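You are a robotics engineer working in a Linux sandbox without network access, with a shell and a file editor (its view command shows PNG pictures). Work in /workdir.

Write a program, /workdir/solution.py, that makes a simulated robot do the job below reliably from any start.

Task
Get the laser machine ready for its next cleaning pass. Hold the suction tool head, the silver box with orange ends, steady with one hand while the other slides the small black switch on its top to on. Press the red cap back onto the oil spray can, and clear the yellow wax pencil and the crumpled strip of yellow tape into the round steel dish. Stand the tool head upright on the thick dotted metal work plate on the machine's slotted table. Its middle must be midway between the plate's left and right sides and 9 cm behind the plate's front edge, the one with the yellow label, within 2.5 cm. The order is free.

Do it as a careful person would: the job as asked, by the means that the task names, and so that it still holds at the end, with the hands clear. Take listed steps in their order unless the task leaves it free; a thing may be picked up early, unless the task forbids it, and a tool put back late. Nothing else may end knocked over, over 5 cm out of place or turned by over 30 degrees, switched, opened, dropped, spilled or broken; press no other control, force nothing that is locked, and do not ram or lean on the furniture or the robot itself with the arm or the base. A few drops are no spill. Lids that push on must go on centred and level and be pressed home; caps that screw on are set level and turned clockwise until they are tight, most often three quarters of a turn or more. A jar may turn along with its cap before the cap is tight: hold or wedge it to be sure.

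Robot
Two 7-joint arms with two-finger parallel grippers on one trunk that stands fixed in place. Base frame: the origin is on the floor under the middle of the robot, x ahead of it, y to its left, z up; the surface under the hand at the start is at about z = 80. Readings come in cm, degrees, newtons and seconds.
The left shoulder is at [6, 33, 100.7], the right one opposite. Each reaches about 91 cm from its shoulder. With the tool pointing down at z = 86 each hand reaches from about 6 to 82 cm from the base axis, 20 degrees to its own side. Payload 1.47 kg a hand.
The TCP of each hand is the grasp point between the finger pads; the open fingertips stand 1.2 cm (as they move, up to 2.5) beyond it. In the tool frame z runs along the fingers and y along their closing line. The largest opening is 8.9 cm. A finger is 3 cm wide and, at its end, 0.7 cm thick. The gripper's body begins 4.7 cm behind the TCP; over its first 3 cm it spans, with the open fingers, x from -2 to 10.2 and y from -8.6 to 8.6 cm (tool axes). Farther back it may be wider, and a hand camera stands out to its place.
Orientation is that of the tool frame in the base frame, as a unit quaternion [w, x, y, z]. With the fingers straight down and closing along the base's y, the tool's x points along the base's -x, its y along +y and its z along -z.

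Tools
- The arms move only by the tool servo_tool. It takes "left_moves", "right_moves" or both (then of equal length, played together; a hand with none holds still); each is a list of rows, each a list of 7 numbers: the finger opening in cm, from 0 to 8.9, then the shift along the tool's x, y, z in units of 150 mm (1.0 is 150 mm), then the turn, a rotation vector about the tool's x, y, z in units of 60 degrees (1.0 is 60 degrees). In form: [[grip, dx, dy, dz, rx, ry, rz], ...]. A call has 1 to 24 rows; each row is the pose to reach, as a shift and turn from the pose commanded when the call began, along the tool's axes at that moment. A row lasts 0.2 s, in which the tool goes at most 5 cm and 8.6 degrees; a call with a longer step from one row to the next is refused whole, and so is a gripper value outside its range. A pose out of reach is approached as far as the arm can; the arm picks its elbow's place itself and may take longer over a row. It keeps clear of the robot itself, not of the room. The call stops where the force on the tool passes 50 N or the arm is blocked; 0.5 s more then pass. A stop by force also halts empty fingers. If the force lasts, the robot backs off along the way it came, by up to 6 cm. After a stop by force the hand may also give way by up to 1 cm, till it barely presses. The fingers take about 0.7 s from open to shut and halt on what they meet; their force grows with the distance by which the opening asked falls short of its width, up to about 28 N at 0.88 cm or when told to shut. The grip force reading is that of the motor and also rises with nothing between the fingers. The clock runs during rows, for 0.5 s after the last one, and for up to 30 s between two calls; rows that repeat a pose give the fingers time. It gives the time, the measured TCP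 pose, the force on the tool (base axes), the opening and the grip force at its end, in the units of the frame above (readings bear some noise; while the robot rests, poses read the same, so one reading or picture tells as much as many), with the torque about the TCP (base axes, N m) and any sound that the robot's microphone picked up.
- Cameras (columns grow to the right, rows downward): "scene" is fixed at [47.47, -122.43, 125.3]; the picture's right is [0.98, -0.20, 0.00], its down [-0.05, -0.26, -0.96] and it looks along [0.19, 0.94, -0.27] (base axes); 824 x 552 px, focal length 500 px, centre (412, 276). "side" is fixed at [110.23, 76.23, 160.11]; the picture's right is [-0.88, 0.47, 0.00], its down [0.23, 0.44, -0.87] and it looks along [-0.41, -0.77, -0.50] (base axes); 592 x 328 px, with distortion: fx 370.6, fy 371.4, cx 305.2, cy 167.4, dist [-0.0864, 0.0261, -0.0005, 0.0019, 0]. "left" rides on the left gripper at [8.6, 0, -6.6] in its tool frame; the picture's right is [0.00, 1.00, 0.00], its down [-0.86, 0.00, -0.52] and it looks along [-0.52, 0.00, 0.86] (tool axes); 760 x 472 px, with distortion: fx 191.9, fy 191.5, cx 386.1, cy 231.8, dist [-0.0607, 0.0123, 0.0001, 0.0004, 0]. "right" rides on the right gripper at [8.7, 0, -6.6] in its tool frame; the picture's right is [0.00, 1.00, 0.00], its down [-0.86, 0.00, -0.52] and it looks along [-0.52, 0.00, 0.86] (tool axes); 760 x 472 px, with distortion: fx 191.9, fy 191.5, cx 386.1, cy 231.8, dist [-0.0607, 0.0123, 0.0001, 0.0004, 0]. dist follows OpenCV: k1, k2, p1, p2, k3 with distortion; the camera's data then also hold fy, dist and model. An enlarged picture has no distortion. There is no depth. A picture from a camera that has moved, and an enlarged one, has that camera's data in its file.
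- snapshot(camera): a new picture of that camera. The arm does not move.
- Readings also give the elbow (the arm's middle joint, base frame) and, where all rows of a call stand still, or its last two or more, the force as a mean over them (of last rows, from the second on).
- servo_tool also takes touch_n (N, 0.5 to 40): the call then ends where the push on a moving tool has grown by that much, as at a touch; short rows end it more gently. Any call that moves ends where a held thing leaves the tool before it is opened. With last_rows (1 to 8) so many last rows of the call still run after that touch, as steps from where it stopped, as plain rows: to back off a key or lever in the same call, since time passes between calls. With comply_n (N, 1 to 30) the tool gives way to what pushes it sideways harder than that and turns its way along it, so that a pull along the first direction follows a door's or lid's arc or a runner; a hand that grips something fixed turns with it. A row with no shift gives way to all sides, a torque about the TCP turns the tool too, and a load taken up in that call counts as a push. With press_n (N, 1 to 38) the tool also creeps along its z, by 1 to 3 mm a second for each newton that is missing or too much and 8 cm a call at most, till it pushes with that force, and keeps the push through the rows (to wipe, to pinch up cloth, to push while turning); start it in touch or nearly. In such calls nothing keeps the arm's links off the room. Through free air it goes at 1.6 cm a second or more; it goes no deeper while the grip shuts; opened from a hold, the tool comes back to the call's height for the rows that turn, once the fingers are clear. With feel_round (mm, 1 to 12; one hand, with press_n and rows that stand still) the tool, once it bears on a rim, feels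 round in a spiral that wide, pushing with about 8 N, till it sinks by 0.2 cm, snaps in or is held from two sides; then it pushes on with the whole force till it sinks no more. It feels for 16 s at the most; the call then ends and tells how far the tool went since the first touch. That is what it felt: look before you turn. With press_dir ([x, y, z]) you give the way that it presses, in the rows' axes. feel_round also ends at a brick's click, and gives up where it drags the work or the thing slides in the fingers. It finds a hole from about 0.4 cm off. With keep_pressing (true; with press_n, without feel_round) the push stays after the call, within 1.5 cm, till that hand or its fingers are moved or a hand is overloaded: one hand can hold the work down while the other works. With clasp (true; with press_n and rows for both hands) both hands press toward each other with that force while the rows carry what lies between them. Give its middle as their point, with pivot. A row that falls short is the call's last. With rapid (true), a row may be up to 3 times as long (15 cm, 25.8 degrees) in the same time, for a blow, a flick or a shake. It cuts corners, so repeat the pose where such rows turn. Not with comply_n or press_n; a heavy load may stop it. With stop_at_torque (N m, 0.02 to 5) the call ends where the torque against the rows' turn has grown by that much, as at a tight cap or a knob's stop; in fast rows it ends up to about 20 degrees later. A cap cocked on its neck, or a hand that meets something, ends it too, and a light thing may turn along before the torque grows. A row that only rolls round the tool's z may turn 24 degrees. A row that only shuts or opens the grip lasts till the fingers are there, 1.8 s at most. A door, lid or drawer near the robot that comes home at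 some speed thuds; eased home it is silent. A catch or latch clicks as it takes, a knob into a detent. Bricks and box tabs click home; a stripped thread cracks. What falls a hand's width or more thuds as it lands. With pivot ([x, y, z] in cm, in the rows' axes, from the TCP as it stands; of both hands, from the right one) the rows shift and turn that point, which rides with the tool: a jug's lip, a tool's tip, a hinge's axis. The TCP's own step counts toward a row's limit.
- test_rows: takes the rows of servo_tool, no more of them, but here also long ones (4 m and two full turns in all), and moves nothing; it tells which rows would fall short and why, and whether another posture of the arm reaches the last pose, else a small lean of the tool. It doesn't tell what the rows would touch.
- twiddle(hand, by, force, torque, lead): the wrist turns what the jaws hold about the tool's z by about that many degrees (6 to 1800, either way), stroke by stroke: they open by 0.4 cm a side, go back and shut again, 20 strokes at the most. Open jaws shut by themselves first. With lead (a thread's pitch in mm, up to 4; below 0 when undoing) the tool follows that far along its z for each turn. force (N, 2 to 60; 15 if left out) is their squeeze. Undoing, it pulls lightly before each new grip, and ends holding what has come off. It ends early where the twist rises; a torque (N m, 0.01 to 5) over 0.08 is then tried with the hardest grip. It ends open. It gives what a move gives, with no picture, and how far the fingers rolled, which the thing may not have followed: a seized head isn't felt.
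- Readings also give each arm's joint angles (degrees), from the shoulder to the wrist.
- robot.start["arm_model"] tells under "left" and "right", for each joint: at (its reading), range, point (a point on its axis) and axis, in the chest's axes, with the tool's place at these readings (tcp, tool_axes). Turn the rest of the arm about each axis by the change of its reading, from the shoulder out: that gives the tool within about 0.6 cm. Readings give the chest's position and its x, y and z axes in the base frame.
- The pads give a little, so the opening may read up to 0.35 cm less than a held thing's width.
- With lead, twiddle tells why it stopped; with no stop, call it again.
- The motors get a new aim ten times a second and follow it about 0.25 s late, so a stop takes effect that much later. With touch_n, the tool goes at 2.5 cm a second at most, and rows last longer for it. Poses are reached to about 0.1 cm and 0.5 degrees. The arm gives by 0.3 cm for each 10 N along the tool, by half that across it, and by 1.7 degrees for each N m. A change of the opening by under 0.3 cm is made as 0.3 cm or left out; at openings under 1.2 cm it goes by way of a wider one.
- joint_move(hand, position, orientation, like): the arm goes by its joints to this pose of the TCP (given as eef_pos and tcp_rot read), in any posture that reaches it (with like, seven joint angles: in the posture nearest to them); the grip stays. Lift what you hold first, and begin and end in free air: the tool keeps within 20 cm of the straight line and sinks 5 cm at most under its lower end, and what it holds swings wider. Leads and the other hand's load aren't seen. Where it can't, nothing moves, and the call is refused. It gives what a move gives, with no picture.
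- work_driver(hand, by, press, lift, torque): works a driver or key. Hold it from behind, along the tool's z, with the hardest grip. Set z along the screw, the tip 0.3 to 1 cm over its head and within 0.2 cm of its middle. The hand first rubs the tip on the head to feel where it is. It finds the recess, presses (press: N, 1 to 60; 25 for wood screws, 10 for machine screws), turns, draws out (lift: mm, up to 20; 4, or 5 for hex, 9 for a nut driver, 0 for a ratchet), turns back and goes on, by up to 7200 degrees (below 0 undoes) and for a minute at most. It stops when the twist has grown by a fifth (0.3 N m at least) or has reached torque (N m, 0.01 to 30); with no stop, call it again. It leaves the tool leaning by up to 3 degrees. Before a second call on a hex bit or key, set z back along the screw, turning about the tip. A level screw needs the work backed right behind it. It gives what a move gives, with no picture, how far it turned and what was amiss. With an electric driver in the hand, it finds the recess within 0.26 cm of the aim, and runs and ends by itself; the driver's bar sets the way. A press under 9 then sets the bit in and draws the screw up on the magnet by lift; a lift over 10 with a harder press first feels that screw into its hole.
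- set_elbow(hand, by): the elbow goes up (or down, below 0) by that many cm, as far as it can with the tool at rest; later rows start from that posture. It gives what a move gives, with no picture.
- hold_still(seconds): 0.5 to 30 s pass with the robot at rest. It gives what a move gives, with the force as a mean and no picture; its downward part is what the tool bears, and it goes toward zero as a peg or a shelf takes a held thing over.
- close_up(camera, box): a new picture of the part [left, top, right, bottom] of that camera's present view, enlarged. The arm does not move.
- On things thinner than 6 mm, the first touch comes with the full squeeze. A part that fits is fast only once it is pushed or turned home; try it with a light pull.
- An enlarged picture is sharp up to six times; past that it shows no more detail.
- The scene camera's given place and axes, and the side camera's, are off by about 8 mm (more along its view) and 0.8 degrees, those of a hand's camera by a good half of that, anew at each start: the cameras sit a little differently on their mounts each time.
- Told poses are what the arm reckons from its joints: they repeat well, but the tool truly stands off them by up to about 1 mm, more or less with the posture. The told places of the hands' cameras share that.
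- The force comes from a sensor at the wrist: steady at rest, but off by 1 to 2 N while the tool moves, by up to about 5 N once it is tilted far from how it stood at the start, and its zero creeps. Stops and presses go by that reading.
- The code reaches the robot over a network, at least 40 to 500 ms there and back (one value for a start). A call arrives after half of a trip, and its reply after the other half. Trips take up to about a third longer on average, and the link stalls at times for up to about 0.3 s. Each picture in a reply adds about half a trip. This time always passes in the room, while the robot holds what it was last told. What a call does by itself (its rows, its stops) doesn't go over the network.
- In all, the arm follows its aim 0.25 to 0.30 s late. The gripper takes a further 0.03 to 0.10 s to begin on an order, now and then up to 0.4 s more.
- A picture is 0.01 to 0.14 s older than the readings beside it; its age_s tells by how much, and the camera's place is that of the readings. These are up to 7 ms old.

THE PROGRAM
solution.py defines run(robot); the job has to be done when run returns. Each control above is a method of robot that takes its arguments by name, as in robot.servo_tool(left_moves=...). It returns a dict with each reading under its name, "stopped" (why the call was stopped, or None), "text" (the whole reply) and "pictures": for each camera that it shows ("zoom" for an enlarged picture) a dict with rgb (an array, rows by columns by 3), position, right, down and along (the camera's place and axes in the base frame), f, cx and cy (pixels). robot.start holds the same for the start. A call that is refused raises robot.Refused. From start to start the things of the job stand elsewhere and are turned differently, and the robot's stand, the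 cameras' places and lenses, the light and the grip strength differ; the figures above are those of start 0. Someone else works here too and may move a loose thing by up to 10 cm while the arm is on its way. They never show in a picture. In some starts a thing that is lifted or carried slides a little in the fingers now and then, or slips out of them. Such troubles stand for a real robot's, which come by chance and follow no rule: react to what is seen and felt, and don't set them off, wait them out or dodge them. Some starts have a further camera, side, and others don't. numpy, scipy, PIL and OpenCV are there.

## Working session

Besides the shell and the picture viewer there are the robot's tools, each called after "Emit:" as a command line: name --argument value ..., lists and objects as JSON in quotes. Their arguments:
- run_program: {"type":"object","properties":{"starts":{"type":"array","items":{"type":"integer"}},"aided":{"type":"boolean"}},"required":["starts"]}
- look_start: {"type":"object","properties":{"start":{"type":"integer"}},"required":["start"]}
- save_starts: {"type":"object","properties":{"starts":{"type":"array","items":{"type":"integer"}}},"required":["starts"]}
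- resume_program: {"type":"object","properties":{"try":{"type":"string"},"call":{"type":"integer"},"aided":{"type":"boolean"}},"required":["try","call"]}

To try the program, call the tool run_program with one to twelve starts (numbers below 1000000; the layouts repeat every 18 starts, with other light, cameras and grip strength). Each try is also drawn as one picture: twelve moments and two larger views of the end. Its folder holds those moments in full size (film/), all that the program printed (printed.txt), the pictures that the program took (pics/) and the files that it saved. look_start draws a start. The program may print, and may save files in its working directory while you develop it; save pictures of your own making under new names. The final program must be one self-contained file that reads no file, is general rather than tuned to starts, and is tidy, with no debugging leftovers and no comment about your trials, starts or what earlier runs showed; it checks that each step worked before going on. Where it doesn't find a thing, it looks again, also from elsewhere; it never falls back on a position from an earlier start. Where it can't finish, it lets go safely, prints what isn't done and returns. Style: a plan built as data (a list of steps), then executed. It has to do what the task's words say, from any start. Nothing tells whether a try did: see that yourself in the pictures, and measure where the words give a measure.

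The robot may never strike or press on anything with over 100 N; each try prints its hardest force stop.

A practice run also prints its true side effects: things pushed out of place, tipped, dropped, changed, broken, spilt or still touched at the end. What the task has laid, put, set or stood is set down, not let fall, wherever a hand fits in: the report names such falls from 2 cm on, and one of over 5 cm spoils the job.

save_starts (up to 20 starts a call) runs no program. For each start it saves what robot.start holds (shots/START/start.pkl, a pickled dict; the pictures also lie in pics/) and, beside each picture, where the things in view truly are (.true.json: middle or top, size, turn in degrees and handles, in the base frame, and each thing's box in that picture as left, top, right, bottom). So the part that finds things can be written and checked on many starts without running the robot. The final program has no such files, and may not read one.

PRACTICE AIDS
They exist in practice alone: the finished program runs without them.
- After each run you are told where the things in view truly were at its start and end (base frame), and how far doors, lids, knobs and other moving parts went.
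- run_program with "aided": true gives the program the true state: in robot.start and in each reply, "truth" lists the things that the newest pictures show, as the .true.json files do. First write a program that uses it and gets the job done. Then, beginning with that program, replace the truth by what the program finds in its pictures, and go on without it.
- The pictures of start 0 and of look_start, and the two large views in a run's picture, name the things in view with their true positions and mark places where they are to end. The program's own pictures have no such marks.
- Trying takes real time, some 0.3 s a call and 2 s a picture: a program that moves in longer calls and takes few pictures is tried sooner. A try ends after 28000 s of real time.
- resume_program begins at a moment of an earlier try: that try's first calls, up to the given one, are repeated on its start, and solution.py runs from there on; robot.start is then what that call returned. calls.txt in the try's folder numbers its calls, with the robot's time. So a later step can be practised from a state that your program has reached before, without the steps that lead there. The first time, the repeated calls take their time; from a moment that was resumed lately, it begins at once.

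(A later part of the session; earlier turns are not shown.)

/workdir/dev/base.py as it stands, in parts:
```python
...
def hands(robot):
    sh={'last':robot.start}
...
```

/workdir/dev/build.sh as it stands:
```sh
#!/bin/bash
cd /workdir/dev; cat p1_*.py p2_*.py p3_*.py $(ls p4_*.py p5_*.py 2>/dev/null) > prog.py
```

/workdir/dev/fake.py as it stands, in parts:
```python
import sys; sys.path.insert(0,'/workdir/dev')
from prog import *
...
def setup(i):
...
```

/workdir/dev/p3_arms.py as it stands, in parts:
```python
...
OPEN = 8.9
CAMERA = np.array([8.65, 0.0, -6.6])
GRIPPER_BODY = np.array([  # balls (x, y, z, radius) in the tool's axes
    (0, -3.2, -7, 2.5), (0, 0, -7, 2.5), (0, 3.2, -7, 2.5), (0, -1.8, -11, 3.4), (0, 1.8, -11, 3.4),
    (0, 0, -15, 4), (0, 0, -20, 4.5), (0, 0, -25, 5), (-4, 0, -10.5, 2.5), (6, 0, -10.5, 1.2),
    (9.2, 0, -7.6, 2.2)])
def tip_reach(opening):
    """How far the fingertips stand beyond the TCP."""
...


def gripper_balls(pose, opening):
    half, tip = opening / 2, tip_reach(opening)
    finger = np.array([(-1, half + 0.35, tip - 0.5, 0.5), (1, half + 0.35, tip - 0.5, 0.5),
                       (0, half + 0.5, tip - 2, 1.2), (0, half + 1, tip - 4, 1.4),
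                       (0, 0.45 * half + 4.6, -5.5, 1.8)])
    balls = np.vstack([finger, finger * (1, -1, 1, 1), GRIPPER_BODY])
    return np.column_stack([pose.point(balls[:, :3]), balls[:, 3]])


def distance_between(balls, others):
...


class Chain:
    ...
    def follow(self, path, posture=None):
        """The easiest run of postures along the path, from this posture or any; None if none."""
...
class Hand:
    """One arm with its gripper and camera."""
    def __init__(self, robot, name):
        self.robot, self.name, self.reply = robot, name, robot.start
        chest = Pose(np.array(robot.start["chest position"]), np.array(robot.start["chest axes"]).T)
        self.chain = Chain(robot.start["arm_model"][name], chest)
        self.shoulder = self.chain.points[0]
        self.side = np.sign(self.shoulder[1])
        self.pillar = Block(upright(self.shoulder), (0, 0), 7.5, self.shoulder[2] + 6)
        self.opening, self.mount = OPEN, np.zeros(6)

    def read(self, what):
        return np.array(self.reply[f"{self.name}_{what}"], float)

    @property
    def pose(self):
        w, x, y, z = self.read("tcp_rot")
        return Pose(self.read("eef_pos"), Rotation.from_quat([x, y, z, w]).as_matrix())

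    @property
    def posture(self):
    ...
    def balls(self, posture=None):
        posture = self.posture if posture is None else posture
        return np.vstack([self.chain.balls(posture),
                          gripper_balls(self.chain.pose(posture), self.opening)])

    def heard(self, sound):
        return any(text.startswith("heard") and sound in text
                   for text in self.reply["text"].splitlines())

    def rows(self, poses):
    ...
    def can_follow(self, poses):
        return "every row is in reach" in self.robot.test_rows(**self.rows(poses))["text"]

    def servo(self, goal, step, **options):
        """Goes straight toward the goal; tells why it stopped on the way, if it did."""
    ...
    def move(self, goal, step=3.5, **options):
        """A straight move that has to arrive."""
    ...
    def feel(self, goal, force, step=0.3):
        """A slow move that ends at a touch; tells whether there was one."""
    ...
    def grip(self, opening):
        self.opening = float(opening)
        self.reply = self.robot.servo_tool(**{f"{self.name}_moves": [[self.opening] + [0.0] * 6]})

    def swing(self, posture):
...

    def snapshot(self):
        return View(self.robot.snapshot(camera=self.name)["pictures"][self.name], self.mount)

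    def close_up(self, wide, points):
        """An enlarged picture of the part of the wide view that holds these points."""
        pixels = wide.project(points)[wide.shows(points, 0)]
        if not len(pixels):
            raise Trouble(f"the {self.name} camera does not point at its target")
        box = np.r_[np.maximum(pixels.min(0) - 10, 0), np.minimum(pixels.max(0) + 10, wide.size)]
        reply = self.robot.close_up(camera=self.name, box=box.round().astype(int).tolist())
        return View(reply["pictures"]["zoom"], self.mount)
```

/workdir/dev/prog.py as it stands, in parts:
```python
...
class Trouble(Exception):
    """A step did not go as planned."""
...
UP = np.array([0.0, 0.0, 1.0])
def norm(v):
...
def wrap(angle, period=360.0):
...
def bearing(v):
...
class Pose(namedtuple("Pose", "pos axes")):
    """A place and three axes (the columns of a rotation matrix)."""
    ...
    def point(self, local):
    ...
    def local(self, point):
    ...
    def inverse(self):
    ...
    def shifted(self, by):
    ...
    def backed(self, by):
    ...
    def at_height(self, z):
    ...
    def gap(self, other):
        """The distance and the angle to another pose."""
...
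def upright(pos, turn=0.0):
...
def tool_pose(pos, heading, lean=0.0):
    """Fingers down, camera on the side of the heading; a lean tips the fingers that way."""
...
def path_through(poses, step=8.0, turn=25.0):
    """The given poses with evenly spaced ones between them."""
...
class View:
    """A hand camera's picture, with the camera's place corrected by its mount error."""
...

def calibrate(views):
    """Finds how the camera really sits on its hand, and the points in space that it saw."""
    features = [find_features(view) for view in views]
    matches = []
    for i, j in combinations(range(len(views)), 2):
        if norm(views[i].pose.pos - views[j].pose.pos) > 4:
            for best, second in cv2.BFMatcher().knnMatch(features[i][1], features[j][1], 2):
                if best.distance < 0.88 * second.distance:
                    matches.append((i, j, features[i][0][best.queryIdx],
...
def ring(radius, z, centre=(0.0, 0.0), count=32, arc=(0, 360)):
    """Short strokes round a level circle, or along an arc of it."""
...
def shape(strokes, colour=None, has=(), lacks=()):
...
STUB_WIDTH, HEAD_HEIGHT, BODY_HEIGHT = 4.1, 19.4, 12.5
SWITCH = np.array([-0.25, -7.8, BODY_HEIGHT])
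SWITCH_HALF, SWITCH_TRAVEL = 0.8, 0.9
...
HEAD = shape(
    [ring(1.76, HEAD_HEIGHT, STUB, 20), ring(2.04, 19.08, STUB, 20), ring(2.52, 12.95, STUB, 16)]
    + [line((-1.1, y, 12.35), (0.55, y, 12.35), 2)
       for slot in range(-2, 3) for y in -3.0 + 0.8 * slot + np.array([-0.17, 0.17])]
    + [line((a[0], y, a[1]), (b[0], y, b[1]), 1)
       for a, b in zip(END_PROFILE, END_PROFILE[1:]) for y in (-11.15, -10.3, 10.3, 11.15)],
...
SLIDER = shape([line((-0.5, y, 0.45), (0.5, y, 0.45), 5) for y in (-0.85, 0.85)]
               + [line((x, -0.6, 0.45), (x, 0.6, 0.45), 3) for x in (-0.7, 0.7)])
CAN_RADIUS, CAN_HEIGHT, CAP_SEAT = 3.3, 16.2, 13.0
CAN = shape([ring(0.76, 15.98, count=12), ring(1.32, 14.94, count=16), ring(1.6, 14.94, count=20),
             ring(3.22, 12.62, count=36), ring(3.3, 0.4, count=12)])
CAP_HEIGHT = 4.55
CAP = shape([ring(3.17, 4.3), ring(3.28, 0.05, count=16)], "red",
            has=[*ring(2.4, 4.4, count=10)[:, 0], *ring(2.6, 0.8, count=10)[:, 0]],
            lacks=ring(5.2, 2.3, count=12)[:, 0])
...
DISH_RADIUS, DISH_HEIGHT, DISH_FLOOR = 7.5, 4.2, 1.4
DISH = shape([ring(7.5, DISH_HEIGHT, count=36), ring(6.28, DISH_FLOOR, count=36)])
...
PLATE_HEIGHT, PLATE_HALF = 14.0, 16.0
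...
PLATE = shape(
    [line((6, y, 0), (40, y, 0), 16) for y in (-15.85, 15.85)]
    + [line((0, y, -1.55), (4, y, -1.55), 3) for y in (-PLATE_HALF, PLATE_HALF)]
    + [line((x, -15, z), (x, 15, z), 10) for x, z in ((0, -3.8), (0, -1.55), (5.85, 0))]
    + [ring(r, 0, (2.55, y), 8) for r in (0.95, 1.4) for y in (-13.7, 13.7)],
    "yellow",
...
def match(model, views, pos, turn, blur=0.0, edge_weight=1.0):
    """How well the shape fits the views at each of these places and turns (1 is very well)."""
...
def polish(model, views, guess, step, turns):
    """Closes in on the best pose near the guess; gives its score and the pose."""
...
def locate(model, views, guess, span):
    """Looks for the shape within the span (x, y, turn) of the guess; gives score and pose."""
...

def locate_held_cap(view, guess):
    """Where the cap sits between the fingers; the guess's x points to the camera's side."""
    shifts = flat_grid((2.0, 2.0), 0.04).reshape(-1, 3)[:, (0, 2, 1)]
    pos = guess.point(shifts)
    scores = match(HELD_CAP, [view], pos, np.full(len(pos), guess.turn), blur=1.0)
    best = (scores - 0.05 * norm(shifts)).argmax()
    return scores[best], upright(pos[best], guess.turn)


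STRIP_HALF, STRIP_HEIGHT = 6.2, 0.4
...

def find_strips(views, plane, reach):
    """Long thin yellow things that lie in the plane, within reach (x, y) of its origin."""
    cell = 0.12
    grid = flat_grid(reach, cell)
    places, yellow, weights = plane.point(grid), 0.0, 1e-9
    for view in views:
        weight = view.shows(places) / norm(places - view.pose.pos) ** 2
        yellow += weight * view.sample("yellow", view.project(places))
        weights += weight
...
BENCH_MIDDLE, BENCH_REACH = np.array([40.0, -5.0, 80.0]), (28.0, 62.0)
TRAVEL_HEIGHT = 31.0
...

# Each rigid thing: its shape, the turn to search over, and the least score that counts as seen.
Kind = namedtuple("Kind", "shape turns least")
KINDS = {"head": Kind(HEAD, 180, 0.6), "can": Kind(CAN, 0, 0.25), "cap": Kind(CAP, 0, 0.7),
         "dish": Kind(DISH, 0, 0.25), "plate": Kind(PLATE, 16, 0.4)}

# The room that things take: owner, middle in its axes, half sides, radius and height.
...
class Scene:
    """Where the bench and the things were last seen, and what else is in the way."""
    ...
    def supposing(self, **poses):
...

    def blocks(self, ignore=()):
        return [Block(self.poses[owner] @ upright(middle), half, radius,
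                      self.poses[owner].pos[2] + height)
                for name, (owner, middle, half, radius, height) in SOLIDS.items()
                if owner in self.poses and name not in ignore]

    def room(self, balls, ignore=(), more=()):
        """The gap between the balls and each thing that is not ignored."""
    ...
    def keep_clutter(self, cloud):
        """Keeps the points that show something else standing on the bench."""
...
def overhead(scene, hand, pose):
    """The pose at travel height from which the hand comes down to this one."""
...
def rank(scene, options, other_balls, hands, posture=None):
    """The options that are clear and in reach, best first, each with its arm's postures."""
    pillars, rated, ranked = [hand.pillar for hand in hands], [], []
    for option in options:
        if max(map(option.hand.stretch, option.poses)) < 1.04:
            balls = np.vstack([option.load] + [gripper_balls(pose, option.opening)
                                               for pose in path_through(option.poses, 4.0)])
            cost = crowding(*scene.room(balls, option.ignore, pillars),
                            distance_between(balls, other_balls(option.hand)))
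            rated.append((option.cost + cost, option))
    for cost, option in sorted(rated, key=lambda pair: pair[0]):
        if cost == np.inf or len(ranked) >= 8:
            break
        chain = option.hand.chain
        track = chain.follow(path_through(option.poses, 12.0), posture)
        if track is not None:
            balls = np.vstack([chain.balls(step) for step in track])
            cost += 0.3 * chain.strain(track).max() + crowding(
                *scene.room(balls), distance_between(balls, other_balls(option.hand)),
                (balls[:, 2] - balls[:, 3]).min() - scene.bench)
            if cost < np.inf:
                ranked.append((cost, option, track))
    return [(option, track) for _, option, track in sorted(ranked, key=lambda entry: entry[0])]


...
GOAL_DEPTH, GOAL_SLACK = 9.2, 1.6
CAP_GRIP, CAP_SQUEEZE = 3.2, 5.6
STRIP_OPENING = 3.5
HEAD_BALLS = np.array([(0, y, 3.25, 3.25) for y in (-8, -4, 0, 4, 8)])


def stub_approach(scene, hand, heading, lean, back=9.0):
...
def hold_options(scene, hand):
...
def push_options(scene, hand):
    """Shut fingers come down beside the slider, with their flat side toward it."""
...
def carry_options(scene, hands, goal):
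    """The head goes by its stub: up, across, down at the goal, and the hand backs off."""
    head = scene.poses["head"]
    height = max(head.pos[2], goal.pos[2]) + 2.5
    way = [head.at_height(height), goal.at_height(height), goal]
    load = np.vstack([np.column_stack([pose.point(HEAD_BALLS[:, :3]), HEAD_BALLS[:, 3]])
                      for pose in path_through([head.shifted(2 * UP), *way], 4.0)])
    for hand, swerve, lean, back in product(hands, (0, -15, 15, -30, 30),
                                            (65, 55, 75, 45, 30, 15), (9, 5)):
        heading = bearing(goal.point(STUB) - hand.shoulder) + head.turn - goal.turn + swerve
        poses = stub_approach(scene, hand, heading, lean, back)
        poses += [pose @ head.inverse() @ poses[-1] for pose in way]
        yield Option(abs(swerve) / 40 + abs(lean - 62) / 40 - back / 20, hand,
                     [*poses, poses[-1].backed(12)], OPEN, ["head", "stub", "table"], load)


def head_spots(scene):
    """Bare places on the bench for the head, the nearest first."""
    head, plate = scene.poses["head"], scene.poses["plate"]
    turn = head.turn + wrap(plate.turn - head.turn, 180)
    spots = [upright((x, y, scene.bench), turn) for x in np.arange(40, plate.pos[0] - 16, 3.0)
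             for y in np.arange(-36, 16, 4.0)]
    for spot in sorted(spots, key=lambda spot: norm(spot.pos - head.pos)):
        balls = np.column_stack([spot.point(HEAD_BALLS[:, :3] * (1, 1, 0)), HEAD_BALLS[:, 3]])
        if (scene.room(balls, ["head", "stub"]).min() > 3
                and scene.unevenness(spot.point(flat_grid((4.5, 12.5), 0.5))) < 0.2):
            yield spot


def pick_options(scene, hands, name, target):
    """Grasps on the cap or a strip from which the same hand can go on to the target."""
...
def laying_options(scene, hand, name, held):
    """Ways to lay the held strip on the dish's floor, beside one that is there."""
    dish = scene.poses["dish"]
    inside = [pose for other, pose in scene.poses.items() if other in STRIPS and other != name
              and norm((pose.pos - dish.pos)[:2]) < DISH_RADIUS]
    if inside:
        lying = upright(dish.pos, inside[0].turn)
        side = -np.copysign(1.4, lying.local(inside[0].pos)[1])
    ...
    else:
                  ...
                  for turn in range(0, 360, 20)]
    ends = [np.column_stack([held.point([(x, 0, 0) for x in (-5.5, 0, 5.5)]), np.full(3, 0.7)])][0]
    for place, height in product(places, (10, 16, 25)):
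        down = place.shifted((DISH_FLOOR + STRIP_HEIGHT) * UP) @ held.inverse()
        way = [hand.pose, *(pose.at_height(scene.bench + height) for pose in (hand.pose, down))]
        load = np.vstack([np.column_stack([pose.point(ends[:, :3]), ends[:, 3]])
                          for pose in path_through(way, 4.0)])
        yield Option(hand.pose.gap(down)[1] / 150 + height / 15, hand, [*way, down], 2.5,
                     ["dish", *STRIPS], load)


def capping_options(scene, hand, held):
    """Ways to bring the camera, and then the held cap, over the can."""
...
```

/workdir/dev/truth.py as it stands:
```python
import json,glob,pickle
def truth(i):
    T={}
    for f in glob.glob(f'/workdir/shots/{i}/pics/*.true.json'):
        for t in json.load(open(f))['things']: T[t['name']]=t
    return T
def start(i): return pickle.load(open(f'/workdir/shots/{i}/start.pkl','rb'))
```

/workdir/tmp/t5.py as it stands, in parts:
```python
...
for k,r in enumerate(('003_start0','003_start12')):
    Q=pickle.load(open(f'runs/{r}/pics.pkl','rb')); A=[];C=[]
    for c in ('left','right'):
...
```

```bash
cd /workdir; cat > dev/p5_job.py <<'E'
# ---------------------------------------------------------------- the job

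# Where the left hand looks from (x, y, height, heading, lean); the right one mirrors it.
OUTLOOKS = [(44, 18, 34, -115, 15), (42, 8, 32, -45, 50), (55, 20, 34, 0, 65),
            (40, 25, 34, 0, 25), (36, 42, 36, 60, 25)]


class Job:
    """The robot's two hands at work on the scene."""

    def __init__(self, robot):
        self.hands = [Hand(robot, name) for name in ("left", "right")]
        self.first_pictures = dict(robot.start["pictures"])
        self.scene, self.surveys, self.switched, self.pressed = Scene(), 0, False, False
        self.lengths, self.refused, self.origins = {}, [], {}

    # ---- getting about

    def other(self, hand):
        return self.hands[hand is self.hands[0]]

    def other_balls(self, hand):
        """The room of the other arm: where it is if it holds something, else where it rests."""
        other = self.other(hand)
        return other.balls(None if other in self.origins else other.rest)

    def rank(self, options, scene=None, posture=None):
        fresh = [option for option in options
                 if not any(hand is option.hand and max(pose.gap(option.poses[-1])) < 2
                            for hand, pose in self.refused)]
        return rank(scene or self.scene, fresh, self.other_balls, self.hands, posture)

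    def stand_clear(self, hand):
        """Draws the hand out of the machine and up to travel height."""
        plate = self.scene.poses.get("plate")
        if plate and hand.pose.pos[0] > plate.pos[0] - 12:
            out = hand.pose.shifted((plate.pos[0] - 18 - hand.pose.pos[0], 0, 0))
            hand.move(out.at_height(max(out.pos[2], self.scene.bench + TRAVEL_HEIGHT)))
        if hand.pose.pos[2] < self.scene.bench + TRAVEL_HEIGHT - 3:
            hand.servo(hand.pose.shifted(6 * UP), 2.0)
            hand.servo(overhead(self.scene, hand, hand.pose), 3.5)

    def swing(self, hand, posture):
        """Takes the arm to a posture, directly or by way of its raised or resting one."""
        if np.abs(posture - hand.posture).max() < 0.05:
            return
        self.stand_clear(hand)
        for stops in ([posture], [hand.raised, posture], [hand.rest, posture]):
            steps = np.vstack([np.linspace(a, b, 14)[1:]
                               for a, b in zip([hand.posture, *stops], stops)])
            balls = np.vstack([hand.balls(step) for step in steps])
            if min(*self.scene.room(balls), distance_between(balls, self.other(hand).balls())) > 1:
                for stop in stops:
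                    hand.swing(stop)
                return
        raise Trouble(f"the {hand.name} arm finds no free way")

    def park(self, hand):
        self.swing(hand, hand.rest)

    def begin(self, ways):
        """Goes to the start of the best of the ranked ways that the arm can follow."""
        for option, track in ways:
            hand = option.hand
            if self.other(hand) not in self.origins:
                self.park(self.other(hand))
            if hand not in self.origins:
                self.swing(hand, track[0])
            if hand.can_follow(option.poses):
                return option
            self.refused.append((hand, option.poses[-1]))
        raise Trouble("no hand has a free way there")

    def recover(self):
        """Sets down what is held where it was taken, and brings the hands clear."""
        for hand in sorted(self.hands, key=lambda hand: hand in self.origins):
            origin = self.origins.pop(hand, None)
            if origin and hand.holds():
                if hand.pose.gap(origin)[0] > 1:
                    height = max(hand.pose.pos[2] + 5, origin.pos[2] + 5)
                    hand.servo(hand.pose.at_height(height), 2.0)
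                    hand.servo(origin.at_height(height), 2.5)
                    hand.feel(origin.shifted(-2 * UP), 4)
            if origin:
                hand.grip(min(hand.width + 3, OPEN))
            self.stand_clear(hand)

    # ---- looking

    def survey(self):
        """Looks round with both hands, from new places each time, for all that is not located."""
        scene, clouds = self.scene, []
        shift = np.array([-4 * (self.surveys % 2), 7 * (self.surveys % 3), 0])
        self.surveys += 1
        scene.views = []
        for hand in self.hands:
            first = self.first_pictures.pop(hand.name, None)
            views = [View(first, hand.mount)] if first else []
            self.park(self.other(hand))
            for *place, heading, lean in OUTLOOKS:
                pose = tool_pose((place + shift) * (1, hand.side, 1) + scene.bench * UP,
                                 heading * hand.side, lean)
                self.swing(hand, hand.posture_for(pose))
                hand.grip(OPEN)
                views.append(hand.snapshot())
            hand.mount, cloud = calibrate(views)
            scene.views += views
            clouds.append(cloud)
        for name, kind in KINDS.items():
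            if name not in scene.poses:
                score, pose = max((locate(kind.shape, scene.views, guess, (*reach, kind.turns))
                                   for guess, reach in scene.haunts(name)), key=lambda f: f[0])
                if score > kind.least / 3:
                    scene.poses[name] = pose
        self.sort_strips(scene.views)
        if self.surveys == 1:
            scene.keep_clutter(np.vstack(clouds))

    def sort_strips(self, views):
        """Gives the names that lack a place to the strips on the bench, the widest first."""
        scene = self.scene
        plane = upright(BENCH_MIDDLE).at_height(scene.bench + STRIP_HEIGHT)
        strips = [strip for strip in find_strips(views, plane, np.add(BENCH_REACH, 4))
                  if 9 < strip.length < 17 and not scene.in_dish(strip.pose)
                  and all(norm(strip.pose.pos - scene.poses[name].pos) > 1.5
                          for name in STRIPS if name in scene.poses)]
        strips = sorted(strips, key=lambda strip: abs(strip.length - 2 * STRIP_HALF))[:2]
        for name, strip in zip([name for name in STRIPS if name not in scene.poses],
                               sorted(strips, key=lambda strip: -strip.width)):
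            scene.poses[name] = strip.pose

    def need(self, *names):
        if any(name not in self.scene.poses for name in names):
            self.survey()
        for name in names:
            if name not in self.scene.poses:
                raise Trouble(f"the {name} is not to be seen")

    def lose(self, name):
        self.scene.poses.pop(name, None)
        raise Trouble(f"the {name} is not where it was")

    def look(self, hand, name):
        """Finds a thing again near its last place; gives the view that it was measured in."""
        last, view = self.scene.poses[name], hand.snapshot()
        if name in STRIPS:
            strips = [strip for strip in find_strips([view], upright(last.pos), (18, 18))
                      if 9 < strip.length < 17
                      and self.scene.in_dish(strip.pose) == self.scene.in_dish(last)]
            if not strips:
                self.lose(name)
            pose, self.lengths[name], _ = min(strips, key=lambda s: norm(s.pose.pos - last.pos))
            pose = upright(pose.pos, last.turn + wrap(pose.turn - last.turn, 180))
        else:
            kind = KINDS[name]
            score, pose = locate(kind.shape, [view], last, (12, 12, kind.turns))
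            if kind.enlarge:
                view = hand.close_up(view, pose.point(kind.shape.strokes[:, 0]))
                score, pose = polish(kind.shape, [view], pose, 0.2, kind.turns > 0)
            if score < kind.least:
                self.lose(name)
        self.scene.poses[name] = pose
        return view

    def has_moved(self, name, planned):
        distance, angle = planned.gap(self.scene.poses[name])
        return distance > 2 or angle > 10

    def approach(self, option, name):
        """Closes in on a thing, looking at each stop; gives the grasp for where it is now."""
        hand, planned = option.hand, self.scene.poses[name]
        hand.grip(option.opening)
        for pose in option.poses[1:3]:
            hand.move(self.scene.poses[name] @ planned.inverse() @ pose)
            self.look(hand, name)
            if self.has_moved(name, planned):
                raise Trouble(f"the {name} has moved")
        return self.scene.poses[name] @ planned.inverse() @ option.poses[3]

    def grasp(self, hand, name, opening, widths):
        self.origins[hand] = hand.pose
        hand.grip(opening)
        if not widths[0] < hand.width < widths[1]:
            raise Trouble(f"the fingers did not close on the {name}")

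    def release(self, hand, opening):
        hand.grip(opening)
        del self.origins[hand]

    # ---- the tool head

    def take_stub(self, option):
        hand = option.hand
        if hand.feel(self.approach(option, "head"), 4, 0.5):
            raise Trouble("the hand met something on its way to the head")
        seen = self.scene.poses["head"]
        self.look(hand, "head")
        if self.has_moved("head", seen):
            raise Trouble("the head has moved")
        self.scene.poses["head"] = seen
        self.grasp(hand, "head", 0.0, (STUB_WIDTH - 0.5, STUB_WIDTH + 0.5))

    def carry_head(self, ways, goal):
        option = self.begin(ways)
        hand, height = option.hand, option.poses[4].pos[2]
        self.take_stub(option)
        down = goal @ self.scene.poses["head"].inverse() @ hand.pose
        for pose in (hand.pose.at_height(height), down.at_height(height)):
            hand.move(pose, 2.0)
            if not hand.holds():
                self.lose("head")
        if not hand.feel(down.shifted(-1.5 * UP), 6, 0.2):
            raise Trouble("the head does not come to rest")
        self.release(hand, OPEN)
        self.scene.poses["head"] = goal
        hand.move(hand.pose.backed(12), 2.0)
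        self.look(hand, "head")

    def ways_with_head(self, plan):
        """What the plan offers; if that is nothing, the head first goes to a handier spot."""
        ways = plan(self.scene)
        if not ways:
            for spot in head_spots(self.scene):
                if len(plan(self.scene.supposing(head=spot))) > 2:
                    carries = self.rank(carry_options(self.scene, self.hands, spot))
                    if carries:
                        self.carry_head(carries, spot)
                        return plan(self.scene)
        return ways

    def holds(self, scene):
        """Grasps on the stub that leave the other hand a way to the switch."""
        holder = max(self.hands, key=lambda hand: scene.poses["head"].local(hand.shoulder)[1])
        return [(option, track) for option, track in self.rank(hold_options(scene, holder), scene)[:4]
                if rank(scene, push_options(scene, self.other(holder)),
                        lambda _: holder.balls(track[-1]), self.hands)]

    def slider_travel(self, hand):
        """Looks at the head; tells how far its slider stands from the off position."""
        view, head = self.look(hand, "head"), self.scene.poses["head"]
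        travels = np.arange(-0.4, SWITCH_TRAVEL + 0.4, 0.03)
        pos = head.point(SWITCH - travels[:, None] * (0, 1, 0))
        return travels[match(SLIDER, [view], pos, np.full(len(pos), head.turn), 1.0).argmax()]

    def switch_on(self):
        self.need("head", "plate")
        hold = self.begin(self.ways_with_head(self.holds))
        self.take_stub(hold)
        holder, planned = hold.hand, self.scene.poses["head"]
        push = self.begin(self.rank(push_options(self.scene, self.other(holder))))
        hand = push.hand
        hand.move(push.poses[1])
        hand.grip(0.0)
        if self.slider_travel(hand) < 0.7 * SWITCH_TRAVEL:
            head = self.scene.poses["head"]
            beside = head @ planned.inverse() @ push.poses[2]
            hand.move(beside.shifted(2 * UP))
            touched = hand.feel(beside.shifted(-0.8 * UP), 2, 0.2)
            if not touched or hand.pose.pos[2] > beside.pos[2] + 0.4:
                raise Trouble("the fingers did not land beside the switch")
            beside = beside.at_height(hand.pose.pos[2] + 0.25)
            hand.move(beside)
            hand.feel(beside.shifted(-2.2 * head.axes[:, 1]), 7, 0.15)
            hand.move(beside)
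            hand.move(push.poses[1])
        self.switched = self.slider_travel(hand) > 0.7 * SWITCH_TRAVEL
        self.park(hand)
        self.release(holder, OPEN)
        holder.move(hold.poses[1], 2.0)

    def head_goal(self):
        head, plate = self.scene.poses["head"], self.scene.poses["plate"]
        return plate @ upright((GOAL_DEPTH, 0, 0), 180 * (abs(wrap(head.turn - plate.turn)) > 90))

    def head_stands(self):
        poses = self.scene.poses
        return ("head" in poses and "plate" in poses
                and poses["head"].gap(self.head_goal())[0] < GOAL_SLACK)

    def stand_head(self):
        self.need("head", "plate")
        if not self.switched:
            raise Trouble("its switch is not on yet")
        goal = self.head_goal()
        self.carry_head(self.ways_with_head(
            lambda scene: self.rank(carry_options(scene, self.hands, goal), scene)), goal)

    # ---- the pencil and the tape

    def is_cleared(self, name):
        return name in self.scene.poses and self.scene.in_dish(self.scene.poses[name])

    def held_strip(self, hand, name, held):
        """Where the strip is in the hand now, going by its end on the camera's side."""
        plane = hand.pose @ held
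        side = np.sign(held.local(CAMERA)[0])
        ends = [side * plane.local(strip.pose.pos)[0] + strip.length / 2
                for strip in find_strips([hand.snapshot()], plane, (11, 2))]
        if not hand.holds() or not ends:
            self.lose(name)
        return held @ upright((side * (max(ends) - self.lengths[name] / 2), 0, 0))

    def clear_away(self, name):
        self.need(name, "dish")
        scene = self.scene
        if self.is_cleared(name):
            return
        option = self.begin(self.rank(pick_options(scene, self.hands, name, scene.poses["dish"].pos)))
        hand, grasp = option.hand, self.approach(option, name)
        if not hand.feel(grasp.shifted(-1.0 * UP), 2, 0.25) or hand.pose.pos[2] > grasp.pos[2] + 0.6:
            raise Trouble(f"the fingers did not land beside the {name}")
        hand.move(hand.pose.shifted(0.15 * UP))
        self.grasp(hand, name, 0.0, (0.4, 2.0))
        held = hand.pose.inverse() @ scene.poses[name]
        held = Pose(held.pos * (1, 0, 1), held.axes)
        hand.move(hand.pose.shifted(4 * UP), 1.5)
        for _ in range(3):
            planned = scene.poses["dish"]
            option = self.begin(self.rank(laying_options(scene, hand, name, held), posture=hand.posture))
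            for pose in option.poses[1:3]:
                hand.move(pose, 2.5)
            self.look(hand, "dish")
            if not self.has_moved("dish", planned):
                break
        place = scene.poses["dish"] @ planned.inverse() @ option.poses[3] @ held
        down = place @ self.held_strip(hand, name, held).inverse()
        hand.move(down.shifted(4.5 * UP))
        if not hand.feel(down.shifted(-1.2 * UP), 2, 0.25) or hand.pose.pos[2] > down.pos[2] + 1.5:
            raise Trouble(f"the {name} does not get down into the dish")
        hand.move(hand.pose.shifted(0.1 * UP))
        self.release(hand, hand.width + 0.9)
        scene.poses[name] = place
        hand.move(hand.pose.shifted(12 * UP), 2.0)
        self.look(hand, name)

    # ---- the cap

    def cap_sits(self):
        poses = self.scene.poses
        return ("cap" in poses and "can" in poses
                and norm(poses["cap"].pos - poses["can"].pos - CAP_SEAT * UP) < 1.0)

    def held_cap(self, hand, held):
        guess, wide = hand.pose @ held, hand.snapshot()
        score, cap = locate_held_cap(hand.close_up(wide, guess.point(ring(4.5, 2.3)[:, 0])), guess)
        if not hand.holds() or score < 0.5:
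            self.lose("cap")
        return hand.pose.inverse() @ cap

    def put_cap_on(self):
        self.need("cap", "can")
        scene = self.scene
        if self.cap_sits():
            return
        option = self.begin(self.rank(pick_options(scene, self.hands, "cap", scene.poses["can"].pos)))
        hand, grasp = option.hand, self.approach(option, "cap")
        if hand.feel(grasp, 3, 0.5):
            raise Trouble("the fingers met something on their way to the cap")
        self.grasp(hand, "cap", CAP_SQUEEZE, (5.7, 6.9))
        held = Pose(np.array([0, 0, CAP_GRIP]), np.diag([1.0, -1.0, -1.0]))
        for _ in range(3):
            planned = scene.poses["can"]
            option = self.begin(self.rank(capping_options(scene, hand, held), posture=hand.posture))
            for pose in option.poses[1:3]:
                hand.move(pose, 2.0)
            self.look(hand, "can")
            if not self.has_moved("can", planned):
                break
        seat = scene.poses["can"] @ planned.inverse() @ option.poses[4] @ held
        hand.move((seat @ held.inverse()).at_height(hand.pose.pos[2]), 2.0)
        down = seat @ self.held_cap(hand, held).inverse()
        hand.move(down.at_height(hand.pose.pos[2]))
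        if not hand.feel(down.shifted(-1.0 * UP), 3, 0.25) or hand.pose.pos[2] > down.pos[2] + 1.2:
            raise Trouble("the cap does not slip over the can")
        hand.feel(down.shifted(-1.0 * UP), 12, 0.1)
        self.release(hand, 7.5)
        scene.poses["cap"] = upright(seat.pos)
        hand.move(hand.pose.shifted(12 * UP), 2.0)
        self.look(hand, "cap")
        if self.cap_sits():
            self.press_cap(hand)

    def press_cap(self, hand):
        """Pushes on the cap's middle with shut fingers; its height tells whether it is home."""
        top = Pose(self.scene.poses["cap"].pos + (CAP_HEIGHT + tip_reach(0)) * UP, hand.pose.axes)
        hand.grip(0.0)
        hand.move(top.shifted(2 * UP))
        hand.feel(top.shifted(-1.5 * UP), 25, 0.1)
        hand.move(top.shifted(0.8 * UP))
        touched = hand.feel(top.shifted(-1.0 * UP), 2, 0.1)
        self.pressed = touched and abs(hand.pose.pos[2] - top.pos[2]) < 0.3
        hand.move(top.shifted(8 * UP))

    # ---- the end

    def hands_clear(self):
        return all(np.abs(hand.posture - hand.rest).max() < 0.05 for hand in self.hands)

    def clear_hands(self):
        for hand in self.hands:
            self.park(hand)


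Step = namedtuple("Step", "what act done tries")
PLAN = [
    Step("switch the tool head on", Job.switch_on, lambda job: job.switched, 5),
    Step("stand the tool head on the work plate", Job.stand_head, Job.head_stands, 5),
    *(Step(f"clear the {name} into the dish", partial(Job.clear_away, name=name),
           partial(Job.is_cleared, name=name), 6) for name in STRIPS),
    Step("press the cap onto the can", Job.put_cap_on, lambda job: job.pressed, 6),
    Step("bring the hands clear", Job.clear_hands, Job.hands_clear, 2),
]


def carry_out(step, job, errors):
    for _ in range(step.tries):
        if step.done(job):
            return
        try:
            step.act(job)
        except errors as trouble:
            print(f"Trying to {step.what}: {trouble}")
            try:
                job.recover()
            except errors as further:
                print(f"Trying to let go safely: {further}")


def run(robot):
    job = Job(robot)
    for step in PLAN:
        carry_out(step, job, (Trouble, robot.Refused))
    undone = [step.what for step in PLAN if not step.done(job)]
    print("Not done: " + "; ".join(undone) if undone else "All done.")
E
python3 - <<'E'
s=open('/workdir/dev/p4_planning.py').read()
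s=s.replace('''# Each rigid thing: its shape, the turn to search over, and the least score that counts as seen.
Kind = namedtuple("Kind", "shape turns least")
KINDS = {"head": Kind(HEAD, 180, 0.6), "can": Kind(CAN, 0, 0.25), "cap": Kind(CAP, 0, 0.7),
         "dish": Kind(DISH, 0, 0.25), "plate": Kind(PLATE, 16, 0.4)}
''','''# Each rigid thing: its shape, the turn to search over, the least score that counts as seen, and
# whether it is measured in an enlarged picture.
Kind = namedtuple("Kind", "shape turns least enlarge")
KINDS = {"plate": Kind(PLATE, 16, 0.4, True), "head": Kind(HEAD, 180, 0.4, True),
         "can": Kind(CAN, 0, 0.2, True), "cap": Kind(CAP, 0, 0.5, False),
         "dish": Kind(DISH, 0, 0.2, False)}
''')
s=s.replace('''    def blocks(self, ignore=()):''','''    def haunts(self, name):
        """The places where a thing may be, each with its reach in x and y."""
        if name == "plate":
            return [(upright((82, -20, self.bench + PLATE_HEIGHT)), (20, 40))]
        haunts = [(upright(BENCH_MIDDLE).at_height(self.bench), BENCH_REACH)]
        if name == "head" and "plate" in self.poses:
            haunts.append((self.poses["plate"] @ upright((GOAL_DEPTH, 0, 0)), (8, 14)))
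        if name == "cap" and "can" in self.poses:
            haunts.append((self.poses["can"].shifted(CAP_SEAT * UP), (1, 1)))
        return haunts

    def in_dish(self, pose):
        return "dish" in self.poses and norm((pose.pos - self.poses["dish"].pos)[:2]) < 4

    def blocks(self, ignore=()):''')
s=s.replace('''    inside = [pose for other, pose in scene.poses.items() if other in STRIPS and other != name
              and norm((pose.pos - dish.pos)[:2]) < DISH_RADIUS]
''','''    inside = [pose for other, pose in scene.poses.items()
              if other in STRIPS and other != name and scene.in_dish(pose)]
''')
s=s.replace('''    ends = [np.column_stack([held.point([(x, 0, 0) for x in (-5.5, 0, 5.5)]), np.full(3, 0.7)])][0]
''','').replace('''        load = np.vstack([np.column_stack([pose.point(ends[:, :3]), ends[:, 3]])
                          for pose in path_through(way, 4.0)])
''','''        load = swept(STRIP_BALLS, [pose @ held for pose in way])
''').replace('''    load = np.vstack([np.column_stack([pose.point(HEAD_BALLS[:, :3]), HEAD_BALLS[:, 3]])
                      for pose in path_through([head.shifted(2 * UP), *way], 4.0)])
''','''    load = swept(HEAD_BALLS, [head.shifted(2 * UP), *way])
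''').replace('''        balls = np.column_stack([spot.point(HEAD_BALLS[:, :3] * (1, 1, 0)), HEAD_BALLS[:, 3]])
''','''        balls = swept(HEAD_BALLS * (1, 1, 0, 1), [spot])
''').replace('''            balls = np.vstack([option.load] + [gripper_balls(pose, option.opening)
                                               for pose in path_through(option.poses, 4.0)])
''','''            balls = np.vstack([option.load, swept(gripper_balls(option.opening), option.poses)])
''').replace('''HEAD_BALLS = np.array([(0, y, 3.25, 3.25) for y in (-8, -4, 0, 4, 8)])
''','''HEAD_BALLS = np.array([(0, y, 3.25, 3.25) for y in (-8, -4, 0, 4, 8)])
STRIP_BALLS = np.array([(x, 0, 0, 0.7) for x in (-5.5, -2.8, 0, 2.8, 5.5)])
''')
open('/workdir/dev/p4_planning.py','w').write(s)
s=open('/workdir/dev/p3_arms.py').read()
s=s.replace("def gripper_balls(pose, opening):","def gripper_balls(opening):").replace('''    balls = np.vstack([finger, finger * (1, -1, 1, 1), GRIPPER_BODY])
    return np.column_stack([pose.point(balls[:, :3]), balls[:, 3]])
''','''    return np.vstack([finger, finger * (1, -1, 1, 1), GRIPPER_BODY])


def swept(balls, poses):
    """The balls, carried through the poses."""
    return np.vstack([np.column_stack([pose.point(balls[:, :3]), balls[:, 3]])
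                      for pose in path_through(poses, 3.0)])
''').replace("gripper_balls(self.chain.pose(posture), self.opening)])","swept(gripper_balls(self.opening), [self.chain.pose(posture)])])")
s=s.replace('''        self.opening, self.mount = OPEN, np.zeros(6)
''','''        self.opening, self.mount = OPEN, np.zeros(6)
        self.rest = self.posture_for(
            tool_pose(self.shoulder + (14, 25 * self.side, 12), 60 * self.side))
        self.raised = self.posture_for(tool_pose(self.shoulder + (30, 0, 25), 0))

    def posture_for(self, pose):
        track = self.chain.follow([pose])
        if track is None:
            raise Trouble(f"the {self.name} arm does not reach {pose.pos.round()}")
        return track[0]
''')
s=s.replace('''    def heard(self, sound):
        return any(text.startswith("heard") and sound in text
                   for text in self.reply["text"].splitlines())
''','''    def holds(self):
        return self.width > self.opening + 0.25
''')
s=s.replace('''        self.opening = float(opening)
        self.reply = self.robot.servo_tool(**{f"{self.name}_moves": [[self.opening] + [0.0] * 6]})
''','''        if opening != self.opening:
            self.opening = float(opening)
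            self.reply = self.robot.servo_tool(**self.rows([self.pose]))
''')
open('/workdir/dev/p3_arms.py','w').write(s)
E
bash dev/build.sh
cat > dev/trace.py <<'E'
"""Development wrapper: runs dev/prog.py and logs what it does."""
import sys,time,traceback,pickle; sys.path.insert(0,'/workdir/dev')
import numpy as np, prog
np.set_printoptions(precision=2,suppress=True,linewidth=250)
class Spy:
    def __init__(s,r,log): s.r=r; s.log=log; s.start=r.start; s.Refused=r.Refused; s.n=0; s.pics=[]; s.npic=0
    def __getattr__(s,k):
        fn=getattr(s.r,k)
        def call(**kw):
            s.n+=1
            try: rep=fn(**kw)
            except s.r.Refused as e: s.log(f'#{s.n} {k} REFUSED {e}'); raise
            h=kw.get('hand') or kw.get('camera') or ('left' if 'left_moves' in kw else 'right')
            if k=='test_rows': s.log(f'#{s.n} test {h} '+rep['text'][:200].replace('\n',' ')); return rep
            if k in('snapshot','close_up'):
                p=list(rep['pictures'].values())[0]; s.npic+=1
                T={t['name'].split()[-1]:(t['centre'],t.get('yaw'),t.get('tilt')) for t in rep.get('truth',[])}
                s.pics.append(dict(p,cam=h,n=s.n,truth=T,kind=k)); s.log(f'#{s.n} {k} {h} pic{len(s.pics)-1}'); return rep
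            g=lambda w: np.array(rep[f'{h}_{w}'])
            heard=[l for l in rep['text'].split('\n') if l.startswith('heard')]
            o={a:b for a,b in kw.items() if a in('touch_n','press_n','comply_n')}
            s.log(f"#{s.n} t{rep['time_s']:.0f} {k[:5]} {h[0]} {o or ''} p{g('eef_pos')} F{g('force')} M{g('moment')} w{g('grip_width')} gf{g('grip_force')} el{g('elbow').round()} q{g('joint angles').round().astype(int)} {heard or ''} {(rep['stopped'] or '')[:110]}")
            return rep
        return call
def run(robot):
    f=open('log.txt','w'); t0=time.time()
    def log(*a): print(*a,file=f,flush=True)
    spy=Spy(robot,log)
    def P(p): return f'{p.pos} {prog.wrap(p.turn):.1f}'
    def wrapf(obj,name,fmt):
        old=getattr(obj,name); old=getattr(old,'orig',old)
        def new(*a,**k):
            r=old(*a,**k)
            m=fmt(r,*a,**k)
            if m: log('   >',name,m)
            return r
        new.orig=old; setattr(obj,name,new)
    names={id(k.shape):n for n,k in prog.KINDS.items()}
    wrapf(prog,'locate',lambda r,m,v,*a:f'{names[id(m)]} n{len(v)} {r[0]:.2f} {P(r[1])}')
    wrapf(prog,'polish',lambda r,m,v,g,step,t:f'{names[id(m)]} zoom {r[0]:.2f} {P(r[1])}' if step<0.25 else '')
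    wrapf(prog,'calibrate',lambda r,v:f'{r[0][:3]} {np.degrees(r[0][3:])} n{len(r[1])}')
    wrapf(prog,'locate_held_cap',lambda r,v,g:f'{r[0]:.2f} {P(r[1])} shift {g.local(r[1].pos)}')
    wrapf(prog,'find_strips',lambda r,*a:' | '.join(f'{P(s.pose)} L{s.length:.1f} W{s.width:.2f}' for s in r) or 'none')
    wrapf(prog.Job,'slider_travel',lambda r,*a:f'{r:.2f}')
    wrapf(prog.Job,'begin',lambda r,j,w:f'{r.hand.name} of {len(w)} lean {np.degrees(np.arccos(-r.poses[-1].axes[2,2])):.0f} '+' '.join(str(p.pos.round()) for p in r.poses)+f' hd {prog.wrap(prog.bearing(r.poses[-1].axes[:,1])+90):.0f}')
    def pr(*a): print(*a); log('PRINT',*a)
    prog.print=pr
    try: prog.run(spy)
    except Exception: log(traceback.format_exc()); print(traceback.format_exc()[-600:])
    log('real',round(time.time()-t0),'cpu',round(time.process_time()))
    pickle.dump(spy.pics,open('pics.pkl','wb'))
E
cat > solution.py <<'E'
import sys; sys.path.insert(0,'/workdir/dev')
from trace_run import run
E
mv dev/trace.py dev/trace_run.py; python3 -c "
import sys; sys.path.insert(0,'dev')
from fake import *
sc,H=setup(0); print(np.degrees(H[0].rest),np.degrees(H[1].raised))"; df -h /workdir | tail -1
```

```text
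[-54.95223053 -35.48655012  -3.70663042 121.99813871  -2.15725804
  93.43201717   1.91301   ] [  0.69470668 -21.94975204  -0.43010433  88.89860104  -0.17182185
 113.04877925   0.21512296]
/dev/vda        252G  2.0G   80G   3% /
```

Emit:
run_program --starts '[0]' --aided true

```text
start 0: the program ran to its end; ended at 553 s after 340 calls; force stops 0; side effects: tool head tipped; picture: runs/009_start0/film.png
truly, at the start (base frame, cm): suction tool head middle [54.4, -26.8, 89.7], turned -90.0 degrees; tool head switch middle [54.2, -34.6, 92.8], slid to 0.0 (shut 0.0, open 0.9); penetrating oil can middle [48.9, 21.1, 88.1], turned 148.0 degrees; wax pencil middle [29.7, -37.8, 80.4], turned 118.0 degrees; steel parts dish middle [28.0, -4.2, 82.1], turned -8.0 degrees; crumpled tape middle [36.1, -50.3, 80.2], turned 176.0 degrees; metal work plate middle [103.6, -28.2, 92.0], turned -90.0 degrees
truly, at the end (base frame, cm): suction tool head middle [67.9, -28.2, 83.4], turned -95.0 degrees; tool head switch middle [70.1, -37.1, 84.4], slid to 0.9 (shut 0.0, open 0.9); penetrating oil can middle [49.0, 21.0, 88.1], turned 148.0 degrees; wax pencil middle [29.8, -37.9, 80.4], turned 118.0 degrees; steel parts dish middle [28.0, -4.3, 82.1], turned -9.0 degrees; crumpled tape middle [27.9, -4.9, 82.2], turned 179.0 degrees; metal work plate middle [103.6, -28.2, 92.0], turned -90.0 degrees; start key middle [52.8, 55.0, 88.1], slid to -0.0 (shut 0.0, open 0.4); stop key middle [52.8, 48.5, 88.1], slid to -0.0 (shut 0.0, open 0.4); head left key middle [57.4, 56.4, 88.1], slid to -0.0 (shut 0.0, open 0.4)
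truly, parts that move: tool head switch slides from 0 (shut) to 9 (open) mm: 0 at the start, 0 to 9 on the way, 9 at the end; load key slides from 0 (shut) to 4 (open) mm: -0 at the start, -0 to -0 on the way, -0 at the end; chuck turn key slides from 0 (shut) to 4 (open) mm: -0 at the start, -0 to -0 on the way, -0 at the end; head up key slides from 0 (shut) to 4 (open) mm: -0 at the start, -0 to -0 on the way, -0 at the end; park key slides from 0 (shut) to 4 (open) mm: -0 at the start, -0 to -0 on the way, -0 at the end; power dial turns from 0 (shut) to 120 (open) degrees: 60 at the start, 60 to 60 on the way, 60 at the end; head down key slides from 0 (shut) to 4 (open) mm: -0 at the start, -0 to -0 on the way, -0 at the end; emergency stop slides from 0 (shut) to 7 (open) mm: 0 at the start, 0 to 0 on the way, 0 at the end
Trying to stand the tool head on the work plate: the right hand did not arrive: stopped in row 3 (right hand): the held thing left the tool; the commanded pose is now the measured one
Trying to stand the tool head on the work plate: the head has moved
Trying to stand the tool head on the work plate: the fingers did not close on the head
Trying to stand the tool head on the work plate: the fingers did not close on the head
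Trying to stand the tool head on the work plate: the head has moved
Trying to clear the pencil into the dish: the pencil does not get down into the dish
Trying to clear the pencil into the dish: the pencil does not get down into the dish
Trying to clear the pencil into the dish: the pencil does not get down into the dish
Trying to clear the pencil into the dish: the pencil does not get down into the dish
Trying to clear the pencil into the dish: the pencil does not get down into the dish
Trying to clear the pencil into the dish: the pencil does not get down into the dish
/workdir/dev/trace_run.py:45: RuntimeWarning: invalid value encountered in arccos
  wrapf(prog.Job,'begin',lambda r,j,w:f'{r.hand.name} of {len(w)} lean {np.degrees(np.arccos(-r.poses[-1].axes[2,2])):.0f} '+' '.join(str(p.pos.round()) for p in r.poses)+f' hd {prog.wrap(prog.bearing(r.poses[-1].axes[:,1])+90):.0f}')
Not done: stand the tool head on the work plate; clear the pencil into the dish
```

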